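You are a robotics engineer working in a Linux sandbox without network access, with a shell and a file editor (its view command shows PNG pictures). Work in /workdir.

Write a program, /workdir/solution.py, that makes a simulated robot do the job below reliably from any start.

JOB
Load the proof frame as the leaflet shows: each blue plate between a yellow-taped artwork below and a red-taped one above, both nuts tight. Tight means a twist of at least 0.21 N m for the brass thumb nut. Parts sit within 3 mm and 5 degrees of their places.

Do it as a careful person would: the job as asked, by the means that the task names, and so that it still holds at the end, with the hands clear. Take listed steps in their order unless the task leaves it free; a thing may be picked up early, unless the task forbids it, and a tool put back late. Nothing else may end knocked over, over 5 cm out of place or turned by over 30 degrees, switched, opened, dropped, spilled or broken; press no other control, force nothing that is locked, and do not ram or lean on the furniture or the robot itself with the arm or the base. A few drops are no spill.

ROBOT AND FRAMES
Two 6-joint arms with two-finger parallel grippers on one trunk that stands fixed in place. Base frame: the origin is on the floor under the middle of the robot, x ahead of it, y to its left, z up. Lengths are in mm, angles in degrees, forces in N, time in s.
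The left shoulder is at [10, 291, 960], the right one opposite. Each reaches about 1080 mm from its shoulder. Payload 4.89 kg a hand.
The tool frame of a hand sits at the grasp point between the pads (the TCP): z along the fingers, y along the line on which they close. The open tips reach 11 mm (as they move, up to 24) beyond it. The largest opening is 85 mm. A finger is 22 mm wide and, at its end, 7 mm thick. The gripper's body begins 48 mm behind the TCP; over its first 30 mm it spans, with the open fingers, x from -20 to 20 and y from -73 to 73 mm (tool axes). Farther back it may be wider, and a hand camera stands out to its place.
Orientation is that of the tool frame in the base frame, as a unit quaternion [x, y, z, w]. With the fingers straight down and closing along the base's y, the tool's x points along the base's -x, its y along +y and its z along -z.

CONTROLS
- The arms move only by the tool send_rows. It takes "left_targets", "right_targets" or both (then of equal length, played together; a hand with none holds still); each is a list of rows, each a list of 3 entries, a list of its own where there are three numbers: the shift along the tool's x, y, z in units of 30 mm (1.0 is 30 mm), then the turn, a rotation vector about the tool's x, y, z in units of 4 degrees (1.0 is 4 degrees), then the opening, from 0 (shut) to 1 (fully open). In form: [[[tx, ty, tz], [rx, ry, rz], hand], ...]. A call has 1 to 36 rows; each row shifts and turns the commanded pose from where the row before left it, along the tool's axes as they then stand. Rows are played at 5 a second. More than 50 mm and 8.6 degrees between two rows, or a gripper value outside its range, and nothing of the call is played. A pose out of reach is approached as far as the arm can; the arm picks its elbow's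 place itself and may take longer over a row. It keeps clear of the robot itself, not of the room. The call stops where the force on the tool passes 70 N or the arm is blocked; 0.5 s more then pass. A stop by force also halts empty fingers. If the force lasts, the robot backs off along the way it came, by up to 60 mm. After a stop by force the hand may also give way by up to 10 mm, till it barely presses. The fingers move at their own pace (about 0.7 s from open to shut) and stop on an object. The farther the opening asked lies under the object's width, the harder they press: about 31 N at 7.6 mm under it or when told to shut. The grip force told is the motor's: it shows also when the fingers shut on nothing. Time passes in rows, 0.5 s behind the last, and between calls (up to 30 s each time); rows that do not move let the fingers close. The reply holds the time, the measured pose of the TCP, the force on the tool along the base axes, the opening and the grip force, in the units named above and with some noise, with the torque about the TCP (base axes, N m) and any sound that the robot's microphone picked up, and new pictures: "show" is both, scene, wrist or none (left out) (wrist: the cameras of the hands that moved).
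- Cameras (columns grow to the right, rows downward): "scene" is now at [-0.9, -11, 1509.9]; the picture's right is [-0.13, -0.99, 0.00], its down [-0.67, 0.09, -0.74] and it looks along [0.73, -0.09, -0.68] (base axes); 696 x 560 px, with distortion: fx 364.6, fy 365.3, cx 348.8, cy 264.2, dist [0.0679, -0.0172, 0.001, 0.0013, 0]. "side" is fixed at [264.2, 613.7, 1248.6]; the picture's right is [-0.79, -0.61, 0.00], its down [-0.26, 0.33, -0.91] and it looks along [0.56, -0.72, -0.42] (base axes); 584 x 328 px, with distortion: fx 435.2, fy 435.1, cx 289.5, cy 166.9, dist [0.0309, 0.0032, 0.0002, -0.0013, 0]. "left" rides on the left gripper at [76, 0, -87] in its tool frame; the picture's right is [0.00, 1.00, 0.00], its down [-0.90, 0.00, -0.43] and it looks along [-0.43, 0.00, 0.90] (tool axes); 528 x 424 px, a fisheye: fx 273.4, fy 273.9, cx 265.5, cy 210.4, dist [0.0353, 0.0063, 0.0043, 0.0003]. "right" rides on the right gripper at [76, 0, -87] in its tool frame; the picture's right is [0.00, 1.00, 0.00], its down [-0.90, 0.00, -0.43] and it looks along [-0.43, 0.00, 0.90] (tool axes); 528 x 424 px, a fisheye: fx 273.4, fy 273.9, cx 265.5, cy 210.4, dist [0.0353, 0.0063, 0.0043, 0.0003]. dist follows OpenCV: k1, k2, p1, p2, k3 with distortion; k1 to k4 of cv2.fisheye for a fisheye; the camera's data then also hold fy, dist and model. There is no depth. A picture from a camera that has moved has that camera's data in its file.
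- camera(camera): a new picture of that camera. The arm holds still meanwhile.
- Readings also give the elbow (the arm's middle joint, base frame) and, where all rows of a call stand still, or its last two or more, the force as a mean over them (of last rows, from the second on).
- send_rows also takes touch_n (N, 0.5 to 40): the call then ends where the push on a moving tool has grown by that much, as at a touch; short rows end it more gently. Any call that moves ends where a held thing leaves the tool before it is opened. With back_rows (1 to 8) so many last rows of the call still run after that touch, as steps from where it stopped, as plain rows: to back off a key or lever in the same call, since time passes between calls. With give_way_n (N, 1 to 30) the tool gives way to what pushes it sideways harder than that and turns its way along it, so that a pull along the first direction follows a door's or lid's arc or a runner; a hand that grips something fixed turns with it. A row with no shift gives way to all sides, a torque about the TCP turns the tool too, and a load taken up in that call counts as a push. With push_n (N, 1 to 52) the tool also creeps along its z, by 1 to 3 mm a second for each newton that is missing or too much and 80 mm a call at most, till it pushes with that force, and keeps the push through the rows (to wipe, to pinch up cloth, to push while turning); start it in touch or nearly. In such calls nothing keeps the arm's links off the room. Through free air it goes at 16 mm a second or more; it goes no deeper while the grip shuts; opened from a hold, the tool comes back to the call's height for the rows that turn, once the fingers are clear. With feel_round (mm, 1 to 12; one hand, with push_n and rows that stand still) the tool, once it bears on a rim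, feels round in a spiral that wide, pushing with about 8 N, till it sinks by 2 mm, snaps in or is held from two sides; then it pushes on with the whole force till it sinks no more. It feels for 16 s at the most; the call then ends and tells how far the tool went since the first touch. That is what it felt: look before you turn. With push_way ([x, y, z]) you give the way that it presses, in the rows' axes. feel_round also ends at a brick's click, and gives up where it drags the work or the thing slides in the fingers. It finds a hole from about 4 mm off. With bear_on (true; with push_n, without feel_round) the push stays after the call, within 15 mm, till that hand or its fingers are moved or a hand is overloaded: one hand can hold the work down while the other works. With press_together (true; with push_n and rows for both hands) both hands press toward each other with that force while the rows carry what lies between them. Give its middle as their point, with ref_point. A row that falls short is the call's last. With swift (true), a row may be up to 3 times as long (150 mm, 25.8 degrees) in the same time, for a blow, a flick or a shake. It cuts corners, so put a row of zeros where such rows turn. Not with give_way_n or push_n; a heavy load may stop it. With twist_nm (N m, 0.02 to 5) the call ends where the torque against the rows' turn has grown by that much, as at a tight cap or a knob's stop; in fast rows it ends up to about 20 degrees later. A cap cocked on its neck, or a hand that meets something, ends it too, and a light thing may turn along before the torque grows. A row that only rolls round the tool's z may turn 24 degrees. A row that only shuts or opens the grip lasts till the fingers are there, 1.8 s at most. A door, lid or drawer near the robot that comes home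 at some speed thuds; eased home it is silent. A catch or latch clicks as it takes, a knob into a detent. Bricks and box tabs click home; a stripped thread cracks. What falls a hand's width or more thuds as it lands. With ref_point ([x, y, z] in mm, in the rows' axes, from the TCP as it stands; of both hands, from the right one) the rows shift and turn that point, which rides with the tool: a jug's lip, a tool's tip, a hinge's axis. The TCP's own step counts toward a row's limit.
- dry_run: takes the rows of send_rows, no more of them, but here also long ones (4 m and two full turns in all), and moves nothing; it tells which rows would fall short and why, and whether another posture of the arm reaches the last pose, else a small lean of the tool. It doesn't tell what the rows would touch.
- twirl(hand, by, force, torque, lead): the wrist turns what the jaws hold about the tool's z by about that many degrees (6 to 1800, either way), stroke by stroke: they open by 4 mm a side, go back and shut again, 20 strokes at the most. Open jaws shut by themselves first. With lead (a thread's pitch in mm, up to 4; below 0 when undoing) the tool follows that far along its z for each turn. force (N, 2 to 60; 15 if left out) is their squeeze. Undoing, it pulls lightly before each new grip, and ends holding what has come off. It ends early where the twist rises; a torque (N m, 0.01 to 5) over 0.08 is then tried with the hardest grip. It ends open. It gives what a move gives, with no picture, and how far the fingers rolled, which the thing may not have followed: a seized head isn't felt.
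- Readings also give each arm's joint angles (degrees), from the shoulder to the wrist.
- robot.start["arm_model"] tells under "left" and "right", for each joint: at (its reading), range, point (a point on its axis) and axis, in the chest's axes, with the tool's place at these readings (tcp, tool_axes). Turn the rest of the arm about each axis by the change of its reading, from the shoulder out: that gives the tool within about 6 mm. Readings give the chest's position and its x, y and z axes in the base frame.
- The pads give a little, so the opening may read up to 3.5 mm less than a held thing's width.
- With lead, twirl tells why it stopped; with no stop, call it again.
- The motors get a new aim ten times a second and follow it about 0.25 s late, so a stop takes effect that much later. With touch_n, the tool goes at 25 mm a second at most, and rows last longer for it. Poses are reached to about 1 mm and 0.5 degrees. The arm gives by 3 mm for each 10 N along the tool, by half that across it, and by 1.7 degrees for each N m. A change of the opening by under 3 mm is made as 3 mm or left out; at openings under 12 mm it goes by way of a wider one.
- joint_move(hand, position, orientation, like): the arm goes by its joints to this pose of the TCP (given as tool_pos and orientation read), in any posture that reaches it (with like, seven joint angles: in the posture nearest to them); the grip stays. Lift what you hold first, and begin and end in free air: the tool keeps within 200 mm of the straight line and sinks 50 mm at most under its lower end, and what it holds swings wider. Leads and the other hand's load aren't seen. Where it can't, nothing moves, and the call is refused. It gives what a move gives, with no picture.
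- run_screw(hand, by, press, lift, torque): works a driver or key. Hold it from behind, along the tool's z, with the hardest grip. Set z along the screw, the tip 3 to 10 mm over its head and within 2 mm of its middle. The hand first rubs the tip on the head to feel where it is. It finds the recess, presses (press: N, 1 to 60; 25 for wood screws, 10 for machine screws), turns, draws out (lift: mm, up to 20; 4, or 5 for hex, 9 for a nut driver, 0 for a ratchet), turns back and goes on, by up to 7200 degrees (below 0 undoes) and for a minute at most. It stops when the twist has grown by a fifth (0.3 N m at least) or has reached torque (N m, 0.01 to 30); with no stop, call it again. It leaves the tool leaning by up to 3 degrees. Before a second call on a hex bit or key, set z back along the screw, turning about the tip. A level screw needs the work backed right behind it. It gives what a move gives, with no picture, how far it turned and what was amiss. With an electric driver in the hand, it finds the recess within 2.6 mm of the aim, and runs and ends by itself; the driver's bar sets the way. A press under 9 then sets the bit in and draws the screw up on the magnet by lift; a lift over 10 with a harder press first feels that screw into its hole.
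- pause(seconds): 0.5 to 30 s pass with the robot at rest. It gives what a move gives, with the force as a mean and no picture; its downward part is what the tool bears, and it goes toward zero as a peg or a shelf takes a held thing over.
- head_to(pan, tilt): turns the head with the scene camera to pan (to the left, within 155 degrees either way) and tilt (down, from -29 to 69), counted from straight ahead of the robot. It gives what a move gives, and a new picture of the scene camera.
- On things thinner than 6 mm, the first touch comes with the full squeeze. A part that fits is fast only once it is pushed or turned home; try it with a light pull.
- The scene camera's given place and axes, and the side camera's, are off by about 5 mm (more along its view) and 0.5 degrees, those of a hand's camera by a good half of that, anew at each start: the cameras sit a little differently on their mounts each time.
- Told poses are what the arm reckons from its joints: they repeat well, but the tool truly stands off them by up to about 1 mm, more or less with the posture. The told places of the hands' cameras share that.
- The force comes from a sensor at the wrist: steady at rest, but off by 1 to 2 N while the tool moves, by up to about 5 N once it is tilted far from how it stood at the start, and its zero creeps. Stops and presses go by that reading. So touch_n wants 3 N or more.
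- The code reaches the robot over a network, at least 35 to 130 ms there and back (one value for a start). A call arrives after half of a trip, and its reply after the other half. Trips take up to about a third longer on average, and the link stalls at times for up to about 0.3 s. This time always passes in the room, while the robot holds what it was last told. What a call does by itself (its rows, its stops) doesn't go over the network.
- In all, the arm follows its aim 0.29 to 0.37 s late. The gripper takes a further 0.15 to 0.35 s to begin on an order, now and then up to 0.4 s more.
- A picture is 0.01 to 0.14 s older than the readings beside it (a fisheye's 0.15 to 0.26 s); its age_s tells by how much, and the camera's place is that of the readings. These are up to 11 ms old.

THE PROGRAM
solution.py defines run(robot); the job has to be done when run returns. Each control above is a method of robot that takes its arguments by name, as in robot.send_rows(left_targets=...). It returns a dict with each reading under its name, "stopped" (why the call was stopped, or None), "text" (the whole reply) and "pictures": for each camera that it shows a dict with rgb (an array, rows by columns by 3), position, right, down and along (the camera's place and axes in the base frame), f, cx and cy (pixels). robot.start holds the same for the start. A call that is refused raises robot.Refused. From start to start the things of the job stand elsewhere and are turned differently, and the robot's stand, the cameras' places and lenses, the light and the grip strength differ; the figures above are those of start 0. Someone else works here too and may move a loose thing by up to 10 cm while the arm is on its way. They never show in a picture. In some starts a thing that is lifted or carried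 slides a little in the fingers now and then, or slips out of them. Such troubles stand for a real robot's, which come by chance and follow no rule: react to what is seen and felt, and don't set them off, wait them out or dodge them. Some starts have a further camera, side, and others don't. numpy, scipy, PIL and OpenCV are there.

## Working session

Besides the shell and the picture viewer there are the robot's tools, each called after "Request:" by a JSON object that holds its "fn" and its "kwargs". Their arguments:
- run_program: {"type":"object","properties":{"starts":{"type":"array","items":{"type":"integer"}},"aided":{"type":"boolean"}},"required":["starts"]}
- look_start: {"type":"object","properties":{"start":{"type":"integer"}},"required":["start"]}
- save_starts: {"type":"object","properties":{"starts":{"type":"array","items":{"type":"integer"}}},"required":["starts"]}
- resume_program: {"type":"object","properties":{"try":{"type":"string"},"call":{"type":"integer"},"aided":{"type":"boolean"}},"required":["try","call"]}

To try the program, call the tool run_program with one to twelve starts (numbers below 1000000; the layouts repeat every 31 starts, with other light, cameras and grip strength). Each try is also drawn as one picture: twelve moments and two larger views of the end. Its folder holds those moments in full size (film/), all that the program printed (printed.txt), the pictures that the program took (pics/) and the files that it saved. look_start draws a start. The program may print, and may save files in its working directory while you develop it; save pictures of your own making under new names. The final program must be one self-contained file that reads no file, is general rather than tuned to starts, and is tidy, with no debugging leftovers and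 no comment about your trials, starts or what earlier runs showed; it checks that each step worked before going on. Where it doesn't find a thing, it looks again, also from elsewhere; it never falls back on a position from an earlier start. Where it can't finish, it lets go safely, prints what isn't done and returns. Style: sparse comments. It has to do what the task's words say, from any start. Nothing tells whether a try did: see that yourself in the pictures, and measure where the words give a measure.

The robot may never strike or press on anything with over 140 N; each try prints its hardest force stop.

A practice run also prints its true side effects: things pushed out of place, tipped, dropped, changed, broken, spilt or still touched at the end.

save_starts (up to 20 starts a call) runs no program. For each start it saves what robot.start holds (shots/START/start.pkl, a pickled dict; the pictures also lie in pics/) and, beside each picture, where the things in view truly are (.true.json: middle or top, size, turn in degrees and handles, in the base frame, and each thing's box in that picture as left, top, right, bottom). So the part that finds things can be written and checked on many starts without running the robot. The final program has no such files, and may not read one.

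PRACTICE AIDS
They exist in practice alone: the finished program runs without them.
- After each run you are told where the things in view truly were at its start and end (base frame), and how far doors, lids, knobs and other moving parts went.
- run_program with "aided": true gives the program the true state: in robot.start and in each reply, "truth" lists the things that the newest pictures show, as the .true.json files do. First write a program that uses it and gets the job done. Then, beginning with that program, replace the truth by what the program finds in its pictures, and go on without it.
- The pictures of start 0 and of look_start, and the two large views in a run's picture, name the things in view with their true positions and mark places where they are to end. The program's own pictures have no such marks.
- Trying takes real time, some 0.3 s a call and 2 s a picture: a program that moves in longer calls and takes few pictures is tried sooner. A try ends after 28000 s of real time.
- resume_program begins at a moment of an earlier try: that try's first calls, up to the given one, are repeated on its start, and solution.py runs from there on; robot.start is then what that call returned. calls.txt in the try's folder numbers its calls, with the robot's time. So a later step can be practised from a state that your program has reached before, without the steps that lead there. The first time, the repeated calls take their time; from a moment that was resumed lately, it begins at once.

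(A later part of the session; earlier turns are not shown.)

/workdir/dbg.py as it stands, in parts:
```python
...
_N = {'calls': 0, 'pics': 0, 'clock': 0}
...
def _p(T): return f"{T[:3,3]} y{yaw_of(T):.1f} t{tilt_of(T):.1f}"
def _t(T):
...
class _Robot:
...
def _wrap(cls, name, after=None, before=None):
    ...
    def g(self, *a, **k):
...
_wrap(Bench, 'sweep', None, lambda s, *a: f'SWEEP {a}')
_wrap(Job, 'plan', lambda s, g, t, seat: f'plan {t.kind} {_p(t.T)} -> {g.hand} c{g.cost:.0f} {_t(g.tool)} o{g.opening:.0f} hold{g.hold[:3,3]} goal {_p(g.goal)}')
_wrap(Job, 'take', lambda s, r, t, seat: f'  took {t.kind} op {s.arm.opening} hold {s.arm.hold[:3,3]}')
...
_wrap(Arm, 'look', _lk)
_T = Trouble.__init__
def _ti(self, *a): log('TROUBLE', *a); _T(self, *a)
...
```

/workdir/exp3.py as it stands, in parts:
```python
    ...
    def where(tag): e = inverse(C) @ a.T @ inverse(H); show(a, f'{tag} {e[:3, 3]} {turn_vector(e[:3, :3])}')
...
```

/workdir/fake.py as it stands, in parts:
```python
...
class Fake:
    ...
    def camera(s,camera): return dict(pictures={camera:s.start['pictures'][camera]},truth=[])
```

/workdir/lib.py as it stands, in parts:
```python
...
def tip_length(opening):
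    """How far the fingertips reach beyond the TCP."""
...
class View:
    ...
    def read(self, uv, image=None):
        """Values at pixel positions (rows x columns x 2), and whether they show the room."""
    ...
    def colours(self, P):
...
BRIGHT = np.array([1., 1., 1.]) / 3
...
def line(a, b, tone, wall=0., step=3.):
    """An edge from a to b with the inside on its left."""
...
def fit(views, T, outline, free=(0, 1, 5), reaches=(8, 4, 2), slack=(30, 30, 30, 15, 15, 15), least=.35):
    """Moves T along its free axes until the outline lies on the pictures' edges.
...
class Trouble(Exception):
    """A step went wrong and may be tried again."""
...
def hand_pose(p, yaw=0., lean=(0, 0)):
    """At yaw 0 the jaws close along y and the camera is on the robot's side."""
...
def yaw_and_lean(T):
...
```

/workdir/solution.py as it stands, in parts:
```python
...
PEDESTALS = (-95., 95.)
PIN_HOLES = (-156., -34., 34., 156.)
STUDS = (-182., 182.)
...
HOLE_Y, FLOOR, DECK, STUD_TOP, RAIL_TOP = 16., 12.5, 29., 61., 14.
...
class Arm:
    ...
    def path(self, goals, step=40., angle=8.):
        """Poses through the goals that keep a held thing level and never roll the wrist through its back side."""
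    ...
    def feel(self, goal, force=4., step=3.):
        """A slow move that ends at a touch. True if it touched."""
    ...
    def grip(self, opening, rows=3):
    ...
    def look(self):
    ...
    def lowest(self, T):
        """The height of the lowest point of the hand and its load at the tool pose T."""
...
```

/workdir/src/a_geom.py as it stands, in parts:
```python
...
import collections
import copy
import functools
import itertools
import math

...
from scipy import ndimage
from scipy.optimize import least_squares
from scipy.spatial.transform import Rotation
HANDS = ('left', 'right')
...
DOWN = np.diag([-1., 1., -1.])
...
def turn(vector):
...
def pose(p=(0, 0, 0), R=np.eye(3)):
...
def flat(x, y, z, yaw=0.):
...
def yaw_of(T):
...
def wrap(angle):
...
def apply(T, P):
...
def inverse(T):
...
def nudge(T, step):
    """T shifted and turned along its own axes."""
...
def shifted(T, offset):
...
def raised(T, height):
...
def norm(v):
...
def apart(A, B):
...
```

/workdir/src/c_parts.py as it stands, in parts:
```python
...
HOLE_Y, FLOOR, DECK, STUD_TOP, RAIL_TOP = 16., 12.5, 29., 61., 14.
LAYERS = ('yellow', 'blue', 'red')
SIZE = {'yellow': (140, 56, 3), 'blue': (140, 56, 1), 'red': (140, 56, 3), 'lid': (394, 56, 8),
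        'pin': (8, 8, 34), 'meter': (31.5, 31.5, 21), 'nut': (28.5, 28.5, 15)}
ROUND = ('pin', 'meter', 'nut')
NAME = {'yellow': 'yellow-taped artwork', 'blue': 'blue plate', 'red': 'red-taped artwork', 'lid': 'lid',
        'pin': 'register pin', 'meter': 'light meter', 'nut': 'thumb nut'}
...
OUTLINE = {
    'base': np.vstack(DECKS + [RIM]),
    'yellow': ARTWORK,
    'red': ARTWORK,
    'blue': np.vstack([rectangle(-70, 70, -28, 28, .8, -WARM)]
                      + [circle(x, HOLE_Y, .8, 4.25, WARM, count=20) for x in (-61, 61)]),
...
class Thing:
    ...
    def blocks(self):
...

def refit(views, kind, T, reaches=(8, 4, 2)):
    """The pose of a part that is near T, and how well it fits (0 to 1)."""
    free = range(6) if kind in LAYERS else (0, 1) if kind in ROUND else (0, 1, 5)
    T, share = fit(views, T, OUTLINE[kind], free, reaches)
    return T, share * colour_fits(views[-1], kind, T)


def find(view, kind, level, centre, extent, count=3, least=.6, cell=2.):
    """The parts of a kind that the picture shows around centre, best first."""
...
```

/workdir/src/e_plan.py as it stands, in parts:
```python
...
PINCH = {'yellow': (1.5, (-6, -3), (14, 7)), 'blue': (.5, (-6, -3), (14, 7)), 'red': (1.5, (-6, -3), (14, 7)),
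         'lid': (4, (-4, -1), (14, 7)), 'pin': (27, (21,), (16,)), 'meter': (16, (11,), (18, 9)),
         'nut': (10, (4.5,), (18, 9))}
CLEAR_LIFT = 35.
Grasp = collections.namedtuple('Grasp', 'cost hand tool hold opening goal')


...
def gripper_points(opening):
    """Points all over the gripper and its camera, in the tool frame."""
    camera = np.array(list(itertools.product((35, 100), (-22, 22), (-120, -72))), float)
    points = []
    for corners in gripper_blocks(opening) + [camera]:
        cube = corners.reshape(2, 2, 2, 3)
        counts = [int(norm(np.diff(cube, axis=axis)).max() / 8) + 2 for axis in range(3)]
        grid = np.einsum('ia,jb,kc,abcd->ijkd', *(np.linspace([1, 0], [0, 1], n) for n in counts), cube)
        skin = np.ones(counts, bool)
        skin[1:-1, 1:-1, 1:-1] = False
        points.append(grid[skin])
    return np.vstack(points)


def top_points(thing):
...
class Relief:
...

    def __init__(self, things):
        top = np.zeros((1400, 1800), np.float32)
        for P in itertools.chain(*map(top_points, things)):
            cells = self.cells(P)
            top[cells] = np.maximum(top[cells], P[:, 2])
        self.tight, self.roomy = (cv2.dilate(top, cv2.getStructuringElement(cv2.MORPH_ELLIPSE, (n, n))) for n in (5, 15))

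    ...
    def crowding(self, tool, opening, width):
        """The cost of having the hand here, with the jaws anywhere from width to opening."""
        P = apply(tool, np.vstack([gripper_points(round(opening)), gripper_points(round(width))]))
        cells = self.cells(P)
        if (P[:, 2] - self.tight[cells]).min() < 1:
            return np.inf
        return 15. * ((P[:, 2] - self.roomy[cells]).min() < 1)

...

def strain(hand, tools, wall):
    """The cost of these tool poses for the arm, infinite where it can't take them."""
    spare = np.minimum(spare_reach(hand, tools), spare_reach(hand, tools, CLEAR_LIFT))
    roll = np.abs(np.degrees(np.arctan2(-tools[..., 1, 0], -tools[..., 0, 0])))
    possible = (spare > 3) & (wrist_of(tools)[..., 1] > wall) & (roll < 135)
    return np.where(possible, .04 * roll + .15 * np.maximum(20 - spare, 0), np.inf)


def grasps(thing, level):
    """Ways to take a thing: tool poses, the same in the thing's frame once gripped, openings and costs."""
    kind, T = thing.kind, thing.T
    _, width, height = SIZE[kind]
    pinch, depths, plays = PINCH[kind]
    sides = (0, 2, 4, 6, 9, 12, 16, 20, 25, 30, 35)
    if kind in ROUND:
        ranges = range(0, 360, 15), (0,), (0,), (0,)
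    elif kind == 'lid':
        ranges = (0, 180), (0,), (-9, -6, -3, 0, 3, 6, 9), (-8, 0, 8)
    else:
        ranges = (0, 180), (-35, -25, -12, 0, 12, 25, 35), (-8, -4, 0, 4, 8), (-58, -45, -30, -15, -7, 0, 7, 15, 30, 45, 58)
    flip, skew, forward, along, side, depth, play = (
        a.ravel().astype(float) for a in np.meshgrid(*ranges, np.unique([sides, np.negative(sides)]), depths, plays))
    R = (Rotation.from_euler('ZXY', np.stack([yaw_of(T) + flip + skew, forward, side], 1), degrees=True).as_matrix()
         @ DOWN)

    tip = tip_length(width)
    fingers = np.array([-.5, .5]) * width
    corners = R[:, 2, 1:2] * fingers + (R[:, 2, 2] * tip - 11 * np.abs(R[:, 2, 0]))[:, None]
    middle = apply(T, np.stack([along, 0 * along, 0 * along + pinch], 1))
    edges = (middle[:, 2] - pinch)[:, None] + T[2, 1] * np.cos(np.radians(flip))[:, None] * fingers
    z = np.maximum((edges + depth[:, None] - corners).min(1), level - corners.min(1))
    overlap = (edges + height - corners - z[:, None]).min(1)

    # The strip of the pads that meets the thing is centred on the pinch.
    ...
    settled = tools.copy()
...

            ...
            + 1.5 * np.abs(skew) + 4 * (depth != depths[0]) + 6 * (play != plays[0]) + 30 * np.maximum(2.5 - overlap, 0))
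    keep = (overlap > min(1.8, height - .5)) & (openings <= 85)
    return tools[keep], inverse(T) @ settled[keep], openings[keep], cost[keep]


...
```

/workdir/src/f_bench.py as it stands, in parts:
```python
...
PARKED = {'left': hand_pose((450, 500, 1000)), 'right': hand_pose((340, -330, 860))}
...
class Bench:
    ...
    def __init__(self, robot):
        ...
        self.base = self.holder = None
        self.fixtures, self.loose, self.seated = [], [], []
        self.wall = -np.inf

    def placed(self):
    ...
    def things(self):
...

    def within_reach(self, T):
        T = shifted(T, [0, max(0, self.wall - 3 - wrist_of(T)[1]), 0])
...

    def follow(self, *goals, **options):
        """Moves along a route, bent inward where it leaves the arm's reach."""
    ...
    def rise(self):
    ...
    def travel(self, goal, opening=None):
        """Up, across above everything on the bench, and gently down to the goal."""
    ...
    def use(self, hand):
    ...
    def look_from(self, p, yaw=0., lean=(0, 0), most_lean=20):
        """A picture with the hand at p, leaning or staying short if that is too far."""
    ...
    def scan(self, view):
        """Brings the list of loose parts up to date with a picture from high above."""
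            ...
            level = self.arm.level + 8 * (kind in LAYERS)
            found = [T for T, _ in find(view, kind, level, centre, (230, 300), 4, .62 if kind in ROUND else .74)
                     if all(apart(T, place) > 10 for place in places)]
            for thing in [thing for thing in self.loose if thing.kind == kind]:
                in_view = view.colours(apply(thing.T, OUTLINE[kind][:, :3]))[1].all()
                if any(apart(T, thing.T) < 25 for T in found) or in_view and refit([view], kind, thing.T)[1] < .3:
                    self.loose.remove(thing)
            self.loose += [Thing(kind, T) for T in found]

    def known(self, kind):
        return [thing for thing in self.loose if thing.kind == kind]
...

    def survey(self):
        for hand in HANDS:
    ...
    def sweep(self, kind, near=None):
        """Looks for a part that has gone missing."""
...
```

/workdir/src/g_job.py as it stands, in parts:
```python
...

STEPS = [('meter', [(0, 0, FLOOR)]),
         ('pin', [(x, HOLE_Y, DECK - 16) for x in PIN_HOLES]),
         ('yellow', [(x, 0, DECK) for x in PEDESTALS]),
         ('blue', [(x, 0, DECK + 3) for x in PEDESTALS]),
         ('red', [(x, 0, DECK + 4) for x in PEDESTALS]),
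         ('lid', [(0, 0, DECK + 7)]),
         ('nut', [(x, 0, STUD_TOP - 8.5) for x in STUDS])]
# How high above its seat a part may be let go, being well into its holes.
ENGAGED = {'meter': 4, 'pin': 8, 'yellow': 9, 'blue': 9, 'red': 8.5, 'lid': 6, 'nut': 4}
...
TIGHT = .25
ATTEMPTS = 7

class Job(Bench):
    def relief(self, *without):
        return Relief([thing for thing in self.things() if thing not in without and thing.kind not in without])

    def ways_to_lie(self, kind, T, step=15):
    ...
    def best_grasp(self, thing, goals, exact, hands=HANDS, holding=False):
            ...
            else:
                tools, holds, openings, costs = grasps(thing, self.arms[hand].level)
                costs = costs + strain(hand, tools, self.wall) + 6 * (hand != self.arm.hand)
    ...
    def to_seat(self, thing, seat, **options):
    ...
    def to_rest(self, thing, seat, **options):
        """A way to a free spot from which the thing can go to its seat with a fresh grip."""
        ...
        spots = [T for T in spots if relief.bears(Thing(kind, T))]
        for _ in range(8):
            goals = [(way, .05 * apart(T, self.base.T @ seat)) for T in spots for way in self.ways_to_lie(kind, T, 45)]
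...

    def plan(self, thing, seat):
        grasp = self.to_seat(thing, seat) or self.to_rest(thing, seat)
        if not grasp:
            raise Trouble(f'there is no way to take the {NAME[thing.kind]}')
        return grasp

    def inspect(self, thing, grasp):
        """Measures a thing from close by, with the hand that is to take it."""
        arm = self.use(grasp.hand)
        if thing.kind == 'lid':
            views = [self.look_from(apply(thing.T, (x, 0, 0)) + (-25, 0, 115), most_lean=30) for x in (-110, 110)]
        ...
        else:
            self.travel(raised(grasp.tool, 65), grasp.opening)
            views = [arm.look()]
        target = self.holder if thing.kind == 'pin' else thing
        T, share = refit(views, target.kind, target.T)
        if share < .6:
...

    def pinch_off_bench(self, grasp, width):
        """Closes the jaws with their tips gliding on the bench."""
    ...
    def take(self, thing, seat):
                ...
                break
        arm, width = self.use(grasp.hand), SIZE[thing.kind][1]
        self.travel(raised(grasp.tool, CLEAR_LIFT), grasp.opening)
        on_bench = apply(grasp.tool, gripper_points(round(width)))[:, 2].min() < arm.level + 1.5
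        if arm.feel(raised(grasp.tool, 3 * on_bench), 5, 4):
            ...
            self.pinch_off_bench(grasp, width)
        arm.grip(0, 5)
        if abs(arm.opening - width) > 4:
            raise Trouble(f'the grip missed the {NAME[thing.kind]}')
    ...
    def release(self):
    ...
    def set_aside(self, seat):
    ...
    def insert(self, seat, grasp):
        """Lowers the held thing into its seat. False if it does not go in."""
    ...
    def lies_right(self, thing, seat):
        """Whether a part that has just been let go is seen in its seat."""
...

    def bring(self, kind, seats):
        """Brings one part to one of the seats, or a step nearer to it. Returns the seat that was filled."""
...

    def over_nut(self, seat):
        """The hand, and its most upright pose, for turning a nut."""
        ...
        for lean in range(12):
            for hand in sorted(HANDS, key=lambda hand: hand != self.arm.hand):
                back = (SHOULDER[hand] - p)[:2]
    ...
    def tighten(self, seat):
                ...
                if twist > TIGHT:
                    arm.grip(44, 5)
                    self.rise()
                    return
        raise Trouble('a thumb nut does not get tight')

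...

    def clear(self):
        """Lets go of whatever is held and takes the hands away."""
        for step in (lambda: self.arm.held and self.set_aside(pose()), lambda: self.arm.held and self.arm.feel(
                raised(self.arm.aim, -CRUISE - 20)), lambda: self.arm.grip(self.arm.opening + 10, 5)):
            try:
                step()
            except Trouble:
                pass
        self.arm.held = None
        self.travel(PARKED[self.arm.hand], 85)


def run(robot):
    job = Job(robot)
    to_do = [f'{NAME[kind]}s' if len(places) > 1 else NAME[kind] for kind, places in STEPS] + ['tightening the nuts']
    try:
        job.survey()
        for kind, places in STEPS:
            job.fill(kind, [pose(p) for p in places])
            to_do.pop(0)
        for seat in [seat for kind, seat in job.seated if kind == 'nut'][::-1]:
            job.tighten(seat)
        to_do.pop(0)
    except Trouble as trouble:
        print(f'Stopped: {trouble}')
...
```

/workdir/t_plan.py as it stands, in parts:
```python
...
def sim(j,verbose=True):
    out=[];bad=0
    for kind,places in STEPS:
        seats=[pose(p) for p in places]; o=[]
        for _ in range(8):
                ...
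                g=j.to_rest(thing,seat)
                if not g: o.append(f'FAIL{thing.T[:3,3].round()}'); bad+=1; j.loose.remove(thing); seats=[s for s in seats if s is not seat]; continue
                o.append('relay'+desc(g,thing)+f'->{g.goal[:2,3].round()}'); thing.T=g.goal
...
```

View /workdir/tmp/m.png

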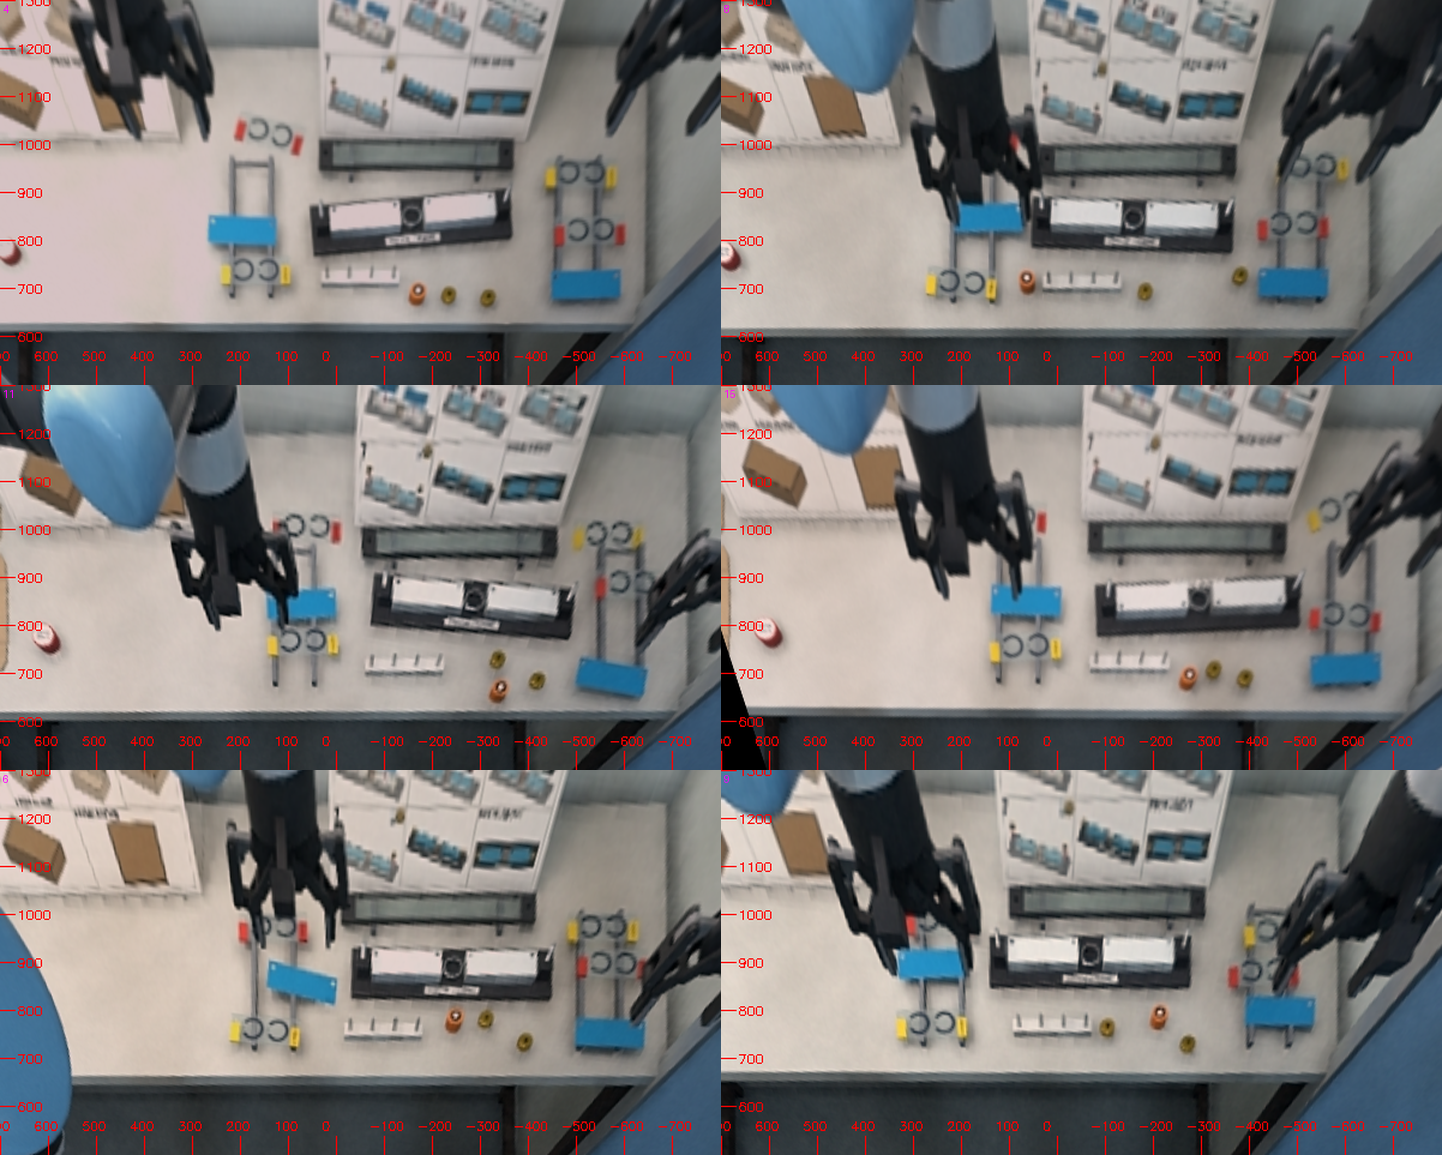

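```bash
cd /workdir && mkdir -p old && cp -r src old/src_v1 && python - <<'EOF'
def sub(path, old, new, count=1):
    s = open(path).read()
    assert s.count(old) >= 1, (path, old)
    open(path, 'w').write(s.replace(old, new, count))

sub('src/a_geom.py', 'import functools\n', 'import functools\nimport heapq\n')
sub('src/a_geom.py', 'from scipy.optimize import least_squares', 'from scipy.optimize import least_squares, nnls')

s = open('src/e_plan.py').read()
a, b = s.index('def grasps('), s.index('    tip = tip_length(width)')
s = s[:a] + '''def on_bench(thing, level):
    return thing.blocks()[0][:, 2].min() < level + 4


def grasps(thing, level, front=-np.inf):
    """Ways to take a thing: tool poses, the same in the thing's frame once gripped, openings and costs."""
    kind, T = thing.kind, thing.T
    _, width, height = SIZE[kind]
    pinch, depths, plays = PINCH[kind]
    sides = (0, 2, 4, 6, 9, 12, 16, 20, 25, 30, 35, 40, 45)
    places = (-58, -45, -30, -15, -7, 0, 7, 15, 30, 45, 58)
    if kind in ROUND:
        ranges = range(0, 360, 15), (0,), (0,), (0,)
    elif kind == 'lid':
        ranges = (0, 180), (0,), (-9, -6, -3, 0, 3, 6, 9), (-8, 0, 8)
    elif T[2, 3] < level + 2:
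        ranges = (0, 180), (-4, 0, 4), (0,), places
    else:
        ranges = (0, 180), (-25, -12, -4, 0, 4, 12, 25), (-8, -4, 0, 4, 8), places
    flip, skew, forward, along, side, depth, play = (
        a.ravel().astype(float) for a in np.meshgrid(*ranges, np.unique([sides, np.negative(sides)]), depths, plays))
    R = (Rotation.from_euler('ZXY', np.stack([yaw_of(T) + flip + skew, forward, side], 1), degrees=True).as_matrix()
         @ DOWN)

''' + s[b:]
s = s.replace('''    z = np.maximum((edges + depth[:, None] - corners).min(1), level - corners.min(1))
''', '''    overhangs = middle[:, 0] + 40 * np.abs(R[:, 0, 1]) + 15 < front
    z = np.maximum((edges + depth[:, None] - corners).min(1), np.where(overhangs, 0, level) - corners.min(1))
''')
s = s.replace('''    keep = (overlap > min(1.8, height - .5)) & (openings <= 85)
''', '''    # A skewed sheet must meet the pads' whole width, or it wedges under their tips.
    square = (np.abs(skew) < 5) | (overlap - 22 * np.abs(R[:, 2, 0]) > 1.8)
    keep = (overlap > 1.8) & square & (openings <= 85)
''')
s = s.replace('''    def __init__(self, things):
        top = np.zeros((1400, 1800), np.float32)
''', '''    def __init__(self, things, level):
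        self.level = level
        top = np.zeros((1400, 1800), np.float32)
''')
s = s.replace('''        if (P[:, 2] - self.tight[cells]).min() < 1:
            return np.inf
''', '''        if (P[:, 2] - self.tight[cells]).min() < 1 or apply(tool, CAMERA)[:, 2].min() < self.level + 8:
            return np.inf
''')
s = s.replace('''    camera = np.array(list(itertools.product((35, 100), (-22, 22), (-120, -72))), float)
''', '').replace('+ [camera]:', '+ [CAMERA]:')
s = s.replace('''CLEAR_LIFT = 35.
''', '''CLEAR_LIFT = 35.
CAMERA = np.array(list(itertools.product((35, 100), (-22, 22), (-120, -72))), float)
''')
s += '''

# ---------------------------------------------------------------- sliding sheets over the bench

# Where a sheet may be pushed: poses on its edges, with x pointing inward.
PUSH_POINTS = [flat(0, 0, 0, half) @ point for half in (0, 180)
               for point in [flat(x, 28, 0, -90) for x in (-58, -30, 0, 30, 58)] + [flat(70, y, 0, 180) for y in (-18, 0, 18)]]
Push = collections.namedtuple('Push', 'hand tools')


def give(T, point, obstacles, step=5., radius=50.):
    """The least motion by which a sheet yields to a step of the finger without entering an obstacle, or None."""
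    P = apply(inverse(T), obstacles)[:, :2]
    gaps = np.abs(P) - (70, 28)
    gap = gaps.max(1)
    near = (gap > -3) & (gap < 8)
    normals = np.vstack([(-np.sign(P) * (gaps == gap[:, None]))[near], point[:2, 0]])
    P = np.vstack([P[near], point[:2, 3]])
    arms = (P[:, 0] * normals[:, 1] - P[:, 1] * normals[:, 0]) / radius
    E = np.vstack([normals.T, arms, np.r_[np.minimum(-gap[near], 0), step] / step])
    rest = E @ nnls(E, np.array([0, 0, 0, 1.]))[0] - (0, 0, 0, 1)
    if rest[3] > -.25:
        return None
    x, y, spin = -rest[:3] / rest[3] * step
    return T @ flat(x, y, 0, np.degrees(spin / radius))


def slides(T, obstacles):
    """The ways in which one push can slide a sheet: the point pushed and the sheet's poses."""
    obstacles = obstacles[norm(obstacles - T[:3, 3]) < 160]
    for point in PUSH_POINTS:
        way = [T]
        while len(way) < 15 and abs(wrap(yaw_of(way[-1]) - yaw_of(T))) < 40:
            way.append(give(way[-1], point, obstacles))
            if way[-1] is None:
                break
            if len(way) % 3 == 0:
                yield point, list(way)


def pushing_tools(point, way):
    """Ways of the shut fingers for a push, leaning so that their sharp edge leads."""
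    for lean, swing, flip in itertools.product((22, 30, 38), (0, -20, 20, -40, 40), (0, 180)):
        tool = hand_pose((0, 0, 0), swing + flip, lean * turn([0, 0, swing])[:2, 0])
        edge = apply(tool, (11 * np.sign(-tool[2, 0]), 0, tip_length(0)))
        tool = shifted(tool, -edge - (1 + 7 * abs(np.sin(np.radians(swing))), 0, 0))
        yield np.array([way[0] @ point @ shifted(tool, (-7, 0, 0))] + [T @ point @ tool for T in way])
'''
open('src/e_plan.py', 'w').write(s)

sub('src/f_bench.py', '''        self.wall = -np.inf
''', '''        self.wall = self.front = -np.inf
''')
sub('src/f_bench.py', '''            found = [T for T, _ in find(view, kind, level, centre, (230, 300), 4, .62 if kind in ROUND else .74)
                     if all(apart(T, place) > 10 for place in places)]
            for thing in [thing for thing in self.loose if thing.kind == kind]:
                in_view = view.colours(apply(thing.T, OUTLINE[kind][:, :3]))[1].all()
                if any(apart(T, thing.T) < 25 for T in found) or in_view and refit([view], kind, thing.T)[1] < .3:
                    self.loose.remove(thing)
            self.loose += [Thing(kind, T) for T in found]
''', '''            found = [T for T, _ in find(view, kind, level, centre, (230, 300), 4, .62 if kind in ROUND else .74)
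                     if all(apart(T, place) > 25 for place in places) and share_in_view(view, kind, T) > .8
                     and -8 < Thing(kind, T).blocks()[0][:, 2].min() - self.arm.level < DECK + 14]
            for thing in self.known(kind):
                gone = share_in_view(view, kind, thing.T) == 1 and refit([view], kind, thing.T)[1] < .3
                if gone or any(apart(T, thing.T) < 25 for T in found):
                    self.loose.remove(thing)
            self.loose += [Thing(kind, T) for T in found]
''')
sub('src/c_parts.py', '''def refit(views''', '''def share_in_view(view, kind, T):
    return view.colours(apply(T, OUTLINE[kind][:, :3]))[1].mean()


def refit(views''')
sub('src/f_bench.py', '''    def survey(self):''', '''    def find_front(self):
        """Measures where the bench's front edge is."""
        edge = line((0, 90, 0), (0, -90, 0), BRIGHT)
        for y in (-140, 0, 140):
            T = flat(self.holder.T[0, 3] - 80, self.holder.T[1, 3] + y, self.arm.level)
            view = self.look_from(T[:3, 3] + (130, 0, 150))
            T, share = fit([view], T, edge, (0,), (30, 12, 4, 2))
            if share > .8:
                self.front = T[0, 3]
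                return
        raise Trouble("the bench's edge is not in sight")

    def survey(self):''')

sub('src/g_job.py', "thing.kind not in without])\n", "thing.kind not in without],\n                      self.arm.level)\n")
sub('src/g_job.py', "grasps(thing, self.arms[hand].level)", "grasps(thing, self.arm.level, self.front)")
sub('src/g_job.py', '''    def plan(self, thing, seat):
        grasp = self.to_seat(thing, seat) or self.to_rest(thing, seat)
        if not grasp:
            raise Trouble(f'there is no way to take the {NAME[thing.kind]}')
        return grasp
''', '''    def cost_to_take(self, thing, relief):
        tools, _, openings, costs = grasps(thing, self.arm.level, self.front)
        costs = costs + np.minimum(*(strain(hand, tools, self.wall + 4, 6) for hand in HANDS))
        for i in np.argsort(costs)[:np.isfinite(costs).sum()]:
            crowding = relief.crowding(tools[i], openings[i], SIZE[thing.kind][1])
            if np.isfinite(crowding):
                return costs[i] + 2 * crowding
        return np.inf

    def to_push(self, point, way, relief):
        for tools, hand in itertools.product(pushing_tools(point, way), HANDS):
            if (np.isfinite(strain(hand, tools, self.wall)).all()
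                    and all(np.isfinite(relief.crowding(tool, 0, 0)) for tool in tools[::2])):
                return Push(hand, tools)
        return None

    def to_slide(self, thing):
        """The first of the pushes that bring a sheet to where it can be taken, or None.

        The thin plate has to overhang the bench's edge for that."""
        level, relief = self.arm.level, self.relief(thing)
        obstacles = np.vstack([P[::7] for other in self.things() if other is not thing and other.T[2, 3] < level + 3
                               for P in top_points(other)])
        obstacles = np.unique((obstacles[:, :2] / 2).round(), axis=0) * 2
        obstacles = np.c_[obstacles, np.full(len(obstacles), level)]
        low = max(self.front + 22, self.holder.T[0, 3] - 60), self.wall - 150
        high = self.holder.T[0, 3] + 360, self.wall + 690
        order, visited = itertools.count(), set()
        queue = [(0, 0, 0, None, None, [flat(*thing.T[:2, 3], level, yaw_of(thing.T))])]
        best, least = None, np.inf
        while queue and queue[0][0] < least and len(visited) < 600:
            _, _, cost, first, point, way = heapq.heappop(queue)
            T = way[-1]
            cell = *(T[:2, 3] // 8), yaw_of(T) % 180 // 8
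            if point is not None:
                push = cell not in visited and self.to_push(point, way, relief)
                if not push:
                    continue
                first = first or push
                total = cost + self.cost_to_take(Thing(thing.kind, T), relief)
                if total < least:
                    best, least = first, total
            visited.add(cell)
            for point, way in slides(T, obstacles):
                T, onward = way[-1], cost + 30 + 1.5 * len(way)
                if (T[:2, 3] > low).all() and (T[:2, 3] < high).all():
                    left = 1.5 * (T[0, 3] - low[0]) + 60 * abs(T[1, 0]) if thing.kind == 'blue' else 20
                    heapq.heappush(queue, (onward + left, next(order), onward, first, point, way))
        return best

    def plan(self, thing, seat):
        """A grasp for the thing, or a push if it has to be slid first."""
        plan = self.to_seat(thing, seat) or self.to_rest(thing, seat)
        if not plan and thing.kind in LAYERS and on_bench(thing, self.arm.level):
            if thing.kind == 'blue' and np.isinf(self.front):
                self.find_front()
                return self.plan(thing, seat)
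            plan = self.to_slide(thing)
        if not plan:
            raise Trouble(f'there is no way to take the {NAME[thing.kind]}')
        return plan
''')
sub('src/e_plan.py', 'def strain(hand, tools, wall):', 'def strain(hand, tools, wall, margin=3):')
sub('src/e_plan.py', '(spare > 3)', '(spare > margin)')
EOF
cat > t_plan.py.new <<'EOF'
EOF
rm t_plan.py.new; python - <<'EOF'
s=open('/workdir/t_plan.py').read()
s=s.replace("""                if not g: o.append(f'FAIL""","""                if not g and kind in LAYERS and on_bench(thing,740):
                    t0=time.time(); p=j.to_slide(thing)
                    if p:
                        D=p.tools[-1]@inverse(p.tools[1]); T0=thing.T; thing.T=D@thing.T; y,l=yaw_and_lean(p.tools[0])
                        o.append(f'PUSH{p.hand[0]}[{T0[:2,3].round()} {yaw_of(T0):.0f}->{thing.T[:2,3].round()} {yaw_of(thing.T):.0f} y{y:.0f} l{l.round()} {time.time()-t0:.0f}s]'); continue
                if not g: o.append(f'FAIL""").replace('range(8)','range(14)')
open('/workdir/t_plan.py','w').write(s)
EOF
nproc; (timeout 560 python t_plan.py 3 4 8 > tmp/a.txt 2>&1 &  sleep 3; timeout 560 python t_plan.py 11 15 > tmp/b.txt 2>&1; wait); cat tmp/a.txt tmp/b.txt
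```

```text
2
3 meter R | pin R R R L | yellow L28[y-86 l-0,-0 x13 o70] R48[y99 l-3,20 x-5 o70] | blue R42[y89 l0,20 x-4 o70] L28[y91 l-0,-0 x0 o70] | red relayL102[y-129 l-19,-23 x59 o64]->[835. 235.] L R29[y93 l-0,6 x-14 o70] | lid R26[y-90 l0,-16 x4 o70] | nut R L 8
4 meter R | pin R R R R | yellow R38[y90 l-0,16 x-4 o70] R | blue R42[y91 l-0,20 x-4 o70] L31[y-93 l-0,-0 x7 o70] | red PUSHl[[1005.  149.] -105->[974. 152.] -88 y-15 l[-29.   8.] 8s] L63[y96 l-3,35 x27 o71] R40[y92 l-1,20 x-9 o70] | lid R | nut R R 15
8 meter R | pin R R R R | yellow R42[y93 l-1,20 x-5 o70] R | blue R41[y89 l0,16 x3 o70] L40[y90 l-0,-0 x-30 o70] | red PUSHl[[1017.  163.] -95->[1000.  162.] -72 y-5 l[-30.   3.] 2s] L40[y108 l-9,29 x-1 o70] R36[y92 l-1,16 x5 o70] | lid R | nut R R 10
11 meter R | pin R R R R | yellow R63[y94 l-1,9 x-55 o72] R31[y92 l-0,-0 x-7 o63] | blue R38[y79 l2,12 x-1 o70] R | red R34[y89 l0,20 x-9 o70] PUSHl[[991.  59.] -92->[993.  81.] -101 y128 l[-18.  24.] 10s] PUSHl[[993.  81.] -101->[992. 142.] -76 y-61 l[-18.  33.] 3s] L50[y104 l-7,29 x-8 o70] | lid R | nut R R 20
15 meter R | pin R R R R | yellow R66[y112 l-13,32 x-3 o71] R | blue R38[y93 l-1,16 x-4 o70] R26[y88 l-0,-0 x-7 o70] | red R27[y87 l1,16 x-2 o70] PUSHl[[1001.  101.] -93->[983. 100.] -80 y-3 l[-30.   2.] 13s] relayL92[y100 l-4,25 x-57 o70]->[805.  85.] R | lid R | nut R R 21
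```

```bash
cd /workdir && python - <<'EOF'
def sub(path, old, new, count=1):
    s = open(path).read()
    assert s.count(old) >= 1, (path, old)
    open(path, 'w').write(s.replace(old, new, count))
def between(path, a, b, new):
    s = open(path).read()
    i = s.index(a); j = s.index(b, i) if b else len(s)
    open(path, 'w').write(s[:i] + new + s[j:])

sub('src/e_plan.py', "Push = collections.namedtuple('Push', 'hand tools')", "Push = collections.namedtuple('Push', 'hand tools goal')")
G = 'src/g_job.py'
sub(G, '''        for tools, hand in itertools.product(pushing_tools(point, way), HANDS):
''', '''        for hand, tools in itertools.product(self.hands(), pushing_tools(point, way)):
''')
sub(G, "return Push(hand, tools)", "return Push(hand, tools, way[-1])")
sub(G, "for hand in sorted(HANDS, key=lambda hand: hand != self.arm.hand):", "for hand in self.hands():")
sub('src/f_bench.py', '''    def within_reach(''', '''    def hands(self):
        return sorted(HANDS, key=lambda hand: hand != self.arm.hand)

    def within_reach(''')
sub(G, '''    def inspect(self, thing, grasp):
        """Measures a thing from close by, with the hand that is to take it."""
        arm = self.use(grasp.hand)
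''', '''    def inspect(self, thing, plan):
        """Measures a thing from close by, with the hand that is to take it."""
        arm = self.use(plan.hand)
''')
sub(G, '''        else:
            self.travel(raised(grasp.tool, 65), grasp.opening)
            views = [arm.look()]
''', '''        elif isinstance(plan, Push):
            views = [self.look_from(thing.T[:3, 3] + (-20, 0, 130), most_lean=30)]
        else:
            self.travel(raised(plan.tool, 65), plan.opening)
            views = [arm.look()]
''')
between(G, '    def pinch_off_bench', '        arm, width = self.use(grasp.hand)', '''    def touch_bench(self, T):
        """Sets the fingertips down on the bench, which they should meet at the tool pose T."""
        if self.arm.feel(raised(T, 4), 5, 4) or not self.arm.feel(raised(T, -5), 3, 1):
            raise Trouble('the bench is not felt where it should be')

    def push(self, thing, push):
        arm = self.use(push.hand)
        self.travel(raised(push.tools[0], CLEAR_LIFT), 0)
        self.touch_bench(push.tools[0])
        glide = (arm.T - push.tools[0])[2, 3] - .5
        way = [raised(T, glide) for T in push.tools]
        arm.play(arm.path(way, 7.5, 5.) + way[-1:], touch_n=12)
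        thing.T = push.goal
        self.follow(raised(arm.aim, CLEAR_LIFT))

    def pinch_off_bench(self, grasp, width):
        """Closes the jaws with their tips gliding on the bench."""
        arm = self.arm

        def growth(opening):
            return tip_length(max(opening, width)) - tip_length(grasp.opening)

        self.touch_bench(nudge(grasp.tool, [0, 0, growth(width), 0, 0, 0]))
        openings = np.repeat(np.arange(grasp.opening, width - 4, -3.2), 3)
        arm.play([nudge(raised(arm.aim, .5), [0, 0, -growth(opening), 0, 0, 0]) for opening in openings], openings)

    def approach(self, thing, seat):
        """Looks at a thing, and slides it if need be, till there is a grasp for it."""
        looked_with = None
        for _ in range(25):
            plan = self.plan(thing, seat)
            if plan.hand == looked_with:
                if isinstance(plan, Grasp):
                    return plan
                self.push(thing, plan)
            self.inspect(thing, plan)
            looked_with = plan.hand
        raise Trouble(f'the {NAME[thing.kind]} cannot be brought into reach')

    def take(self, thing, seat):
        """Grips a thing and lifts it."""
        grasp = self.approach(thing, seat)
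''')
between(G, '        on_bench = apply(grasp.tool', '        arm.grip(0, 5)\n        if abs(arm.opening - width)', '''        if apply(grasp.tool, gripper_points(round(width)))[:, 2].min() < arm.level + 1.5 and grasp.tool[0, 3] > self.front:
            self.pinch_off_bench(grasp, width)
        elif arm.feel(grasp.tool, 5, 4):
            raise Trouble(f'something is in the way at the {NAME[thing.kind]}')
''')
between(G, '    def bring(', '    def over_nut(', '''    def open_seats(self, kind):
        filled = [seat for other, seat in self.seated if other == kind]
        return [seat for seat in SEATS[kind] if all(apart(seat, other) > 1 for other in filled)]

    def bring(self, kind):
        """Brings one part to its seat, or a step nearer to it."""
        seats = self.open_seats(kind)
        if len(self.known(kind)) < len(seats):
            self.sweep(kind, self.last_seen)
        end = max if self.arm.hand == 'left' else min
        thing = end(self.known(kind), key=lambda thing: thing.T[1, 3])
        seat = end(seats, key=lambda seat: (self.base.T @ seat)[1, 3])
        self.last_seen = thing.T[:3, 3]
        self.take(thing, seat)
        grasp = self.to_seat(thing, seat, hands=[self.arm.hand], holding=True)
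        if not (grasp and self.insert(seat, grasp)):
            self.set_aside(seat)
            return
        self.release()
        if not self.lies_right(thing, seat):
            raise Trouble(f'the {NAME[kind]} is not in its seat')
        self.loose.remove(thing)
        self.seated.append((kind, seat))

    def recover(self):
        """Frees the hand after a trouble and looks round afresh."""
        arm = self.arm
        if arm.held and abs(arm.opening - SIZE[arm.held.kind][1]) < 5:
            self.set_aside(self.open_seats(arm.held.kind)[0])
        else:
            if arm.held:
                self.last_seen = arm.T[:3, 3]
            arm.held = None
            if arm.asked < arm.opening - 2 or arm.opening < 5:
                arm.grip(arm.opening + 10, 5)
        self.scan(self.look_from(np.r_[self.last_seen[:2] + (-40, 0), arm.level + 210], most_lean=10))

    def attempt(self, step, *arguments):
        """Runs a step. After a trouble it puts things in order for the next attempt."""
        for action in (functools.partial(step, *arguments), self.recover):
            try:
                return action()
            except (Trouble, self.robot.Refused) as trouble:
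                print(f'Trying again: {trouble}')

    def load(self):
        for kind in SEATS:
            self.last_seen = self.base.T[:3, 3] - (100, 0, 0)
            for _ in range(len(SEATS[kind]) + ATTEMPTS):
                if self.open_seats(kind):
                    self.attempt(self.bring, kind)
            if self.open_seats(kind):
                raise Trouble(f'a {NAME[kind]} would not go into its seat')
        for _ in range(ATTEMPTS):
            for seat in self.slack_nuts()[:1]:
                self.attempt(self.tighten, seat)

    def slack_nuts(self):
        slack = [seat for seat in SEATS['nut'] if all(apart(seat, other) > 1 for other in self.tight)]
        return sorted(slack, key=lambda seat: apart(self.base.T @ seat, self.arm.T))

    def left_to_do(self):
        parts = [f'{len(self.open_seats(kind))} x {NAME[kind]}' for kind in SEATS if self.open_seats(kind)]
        return parts + [f'tightening {len(self.slack_nuts())} x thumb nut'] * bool(self.slack_nuts())

''')
sub(G, '''                    arm.grip(44, 5)
                    self.rise()
                    return
''', '''                    self.tight.append(seat)
                    self.rise()
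                    return
''')
between(G, '    def clear(self)', None, '''    def clear(self):
        """Lets go of whatever is held and takes the hands away."""
        arm = self.arm
        with contextlib.suppress(Trouble, self.robot.Refused):
            if arm.held:
                self.set_aside(self.open_seats(arm.held.kind)[0])
        with contextlib.suppress(Trouble, self.robot.Refused):
            if arm.held:
                arm.feel(raised(arm.aim, arm.level - 5 - arm.lowest(arm.aim)))
                self.release()
            self.travel(PARKED[arm.hand], 85)


def run(robot):
    job = Job(robot)
    try:
        job.survey()
        job.load()
    except (Trouble, robot.Refused) as trouble:
        print(f'Stopped: {trouble}')
    job.clear()
    to_do = job.left_to_do()
    print('Not done: ' + ', '.join(to_do) if to_do else 'The frame is loaded and both nuts are tight.')
''')
between(G, 'STEPS = [', '# How high', '''# The parts' seats on the base, in the order of the leaflet.
SEATS = {'meter': [flat(0, 0, FLOOR)],
         'pin': [flat(x, HOLE_Y, DECK - 16) for x in PIN_HOLES],
         'yellow': [flat(x, 0, DECK) for x in PEDESTALS],
         'blue': [flat(x, 0, DECK + 3) for x in PEDESTALS],
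         'red': [flat(x, 0, DECK + 4) for x in PEDESTALS],
         'lid': [flat(0, 0, DECK + 7)],
         'nut': [flat(x, 0, STUD_TOP - 8.5) for x in STUDS]}
''')
sub(G, 'ATTEMPTS = 7', 'ATTEMPTS = 8')
sub('src/a_geom.py', 'import copy\n', 'import contextlib\nimport copy\n')
sub('src/f_bench.py', '''        self.fixtures, self.loose, self.seated = [], [], []
''', '''        self.fixtures, self.loose, self.seated, self.tight = [], [], [], []
        self.last_seen = None
''')
sub('t_plan.py', "for kind,places in STEPS:\n        seats=[pose(p) for p in places]; o=[]", "for kind in SEATS:\n        seats=list(SEATS[kind]); o=[]")

sub('dbg.py', "_wrap(Job, 'plan', lambda s, g, t, seat: f'plan", "_wrap(Job, 'plan', lambda s, g, t, seat: f'PUSH {t.kind} {_p(t.T)} -> {g.hand} {_t(g.tools[0])} goal {_p(g.goal)}' if isinstance(g, Push) else f'plan")
sub('dbg.py', "_T = Trouble.__init__", '''def _save(s, step, *a):
    th = lambda t: (t.kind, t.T)
    st = dict(call=_N['calls'], hand=s.arm.hand, arms={h: (a.mount, a.level, a.asked) for h, a in s.arms.items()}, base=s.base.T, fixtures=[th(t) for t in s.fixtures],
              loose=[th(t) for t in s.loose], seated=s.seated, tight=s.tight, wall=s.wall, front=s.front)
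    with open('states.pkl', 'ab') as f: _pk.dump(st, f)
    return f'== {step.__name__} {a[0] if isinstance(a[0], str) else a[0][:3, 3]}'
_wrap(Job, 'attempt', None, _save)
def _restore(robot, folder, call):
    with open(f'/workdir/{folder}/states.pkl', 'rb') as f:
        st = _pk.load(f)
        while st['call'] != call: st = _pk.load(f)
    robot.start['pictures'] = {h: robot.r.camera(camera=h)['pictures'][h] for h in HANDS}
    j = Job(robot); _N['calls'] = call + 2; _N['pics'] = 2
    for h, a in j.arms.items(): a.mount, a.level, a.asked = st['arms'][h]
    j.arm = j.arms[st['hand']]; j.base = Thing('base', st['base'])
    j.fixtures, j.loose = ([Thing(*t) for t in st[k]] for k in ('fixtures', 'loose'))
    j.holder = [t for t in j.fixtures if t.kind == 'holder'][0]
    j.seated, j.tight, j.wall, j.front = st['seated'], st['tight'], st['wall'], st['front']
    j.last_seen = j.base.T[:3, 3]
    return j
_T = Trouble.__init__''')
open('res.py', 'w').write('''"""python res.py runs/X call [script.py]: builds a solution that goes on from a saved state; script defines go(job)"""
import sys, subprocess
body = open(sys.argv[3]).read() if len(sys.argv) > 3 else 'def go(job):\\n    job.load()\\n'
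open('tmp/res_tail.py', 'w').write('\\n' + body + f"""
def _run(robot):
    job = _restore(robot, {sys.argv[1]!r}, {int(sys.argv[2])})
    try: go(job)
    except Trouble as t: print('Stopped', t)
    job.clear(); print(job.left_to_do())
""")
subprocess.run([sys.executable, 'build.py', 'solution.py', 'dbg.py', 'tmp/res_tail.py'])
''')
EOF
python build.py solution.py dbg.py && python -m pyflakes solution.py 2>&1 | head; (timeout 570 python t_plan.py 0 1 2 5 6 > tmp/a.txt 2>&1 &  sleep 3; timeout 560 python t_plan.py 7 9 10 12 13 14 > tmp/b.txt 2>&1; wait); cat tmp/a.txt tmp/b.txt
```

```text
python3.13: No module named pyflakes
0 meter R | pin R R R R | yellow R38[y91 l-0,16 x-4 o70] R | blue R38[y90 l-0,16 x-4 o70] L31[y-94 l-0,-0 x-7 o70] | red L R40[y92 l-1,20 x-9 o70] | lid R | nut R R 6
1 meter R | pin R R R R | yellow R42[y95 l-2,20 x-5 o70] R | blue R41[y88 l1,16 x3 o70] L31[y-90 l-0,-0 x7 o70] | red L R36[y90 l-0,16 x-9 o70] | lid R | nut R R 9
2 meter R | pin R R R R | yellow R38[y90 l-0,16 x-4 o70] R29[y83 l-0,-2 x7 o70] | blue R45[y88 l1,20 x-11 o70] L32[y84 l-0,-0 x-7 o70] | red L R42[y90 l-0,25 x-2 o70] | lid R26[y-90 l0,-16 x4 o70] | nut R R 8
5 meter R | pin R R R R | yellow R41[y92 l-1,16 x3 o70] R | blue R38[y91 l-0,16 x-4 o70] R30[y-93 l-0,-2 x-7 o70] | red R30[y94 l-1,16 x5 o70] L28[y92 l-0,6 x-9 o70] | lid R | nut R R 8
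6 meter R | pin R R R R | yellow R44[y90 l-0,16 x-4 o63] R | blue R42[y88 l1,20 x-4 o70] R | red R45[y88 l1,20 x-12 o70] L55[y90 l-0,35 x-3 o70] | lid R56[y-90 l-9,-4 x1 o70] | nut R R 7
7 meter R | pin R R R R | yellow R41[y87 l1,16 x3 o70] R43[y-90 l-0,-0 x0 o63] | blue R42[y88 l1,20 x-4 o70] L28[y-90 l-0,-0 x0 o70] | red relayL49[y89 l0,4 x-59 o70]->[805. 185.] L R36[y90 l-0,16 x-9 o70] | lid R | nut R R 12
9 meter R | pin R R R L26[y-0 l-0,-0 x0 o24] | yellow L29[y92 l-0,2 x7 o70] R48[y93 l-1,20 x-5 o70] | blue R45[y89 l0,20 x-11 o70] L35[y92 l-0,2 x7 o70] | red L R33[y92 l-1,16 x-2 o70] | lid R76[y-88 l-8,-30 x6 o70] | nut R L 8
10 meter R | pin R R R R | yellow R42[y91 l-0,20 x-5 o70] R | blue R45[y87 l1,20 x-11 o70] L33[y85 l-0,-0 x-7 o70] | red L R36[y90 l-0,16 x-9 o70] | lid R | nut R R 8
12 meter R | pin R R R R | yellow R42[y89 l0,20 x-5 o70] R | blue R34[y86 l1,12 x-3 o70] L37[y89 l0,4 x6 o70] | red L R40[y84 l2,20 x-9 o70] | lid R | nut R R 7
13 meter R | pin R R R R | yellow R45[y88 l1,20 x-12 o70] R | blue R45[y99 l-3,20 x-11 o70] L31[y90 l-0,-0 x-7 o70] | red L R37[y90 l-0,20 x-2 o70] | lid R | nut R R 5
14 meter R | pin R R R R | yellow R51[y91 l-0,20 x-12 o63] R | blue R37[y85 l1,12 x4 o70] L36[y91 l-0,6 x-2 o70] | red L R36[y90 l-0,16 x-9 o70] | lid R | nut R R 5
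```

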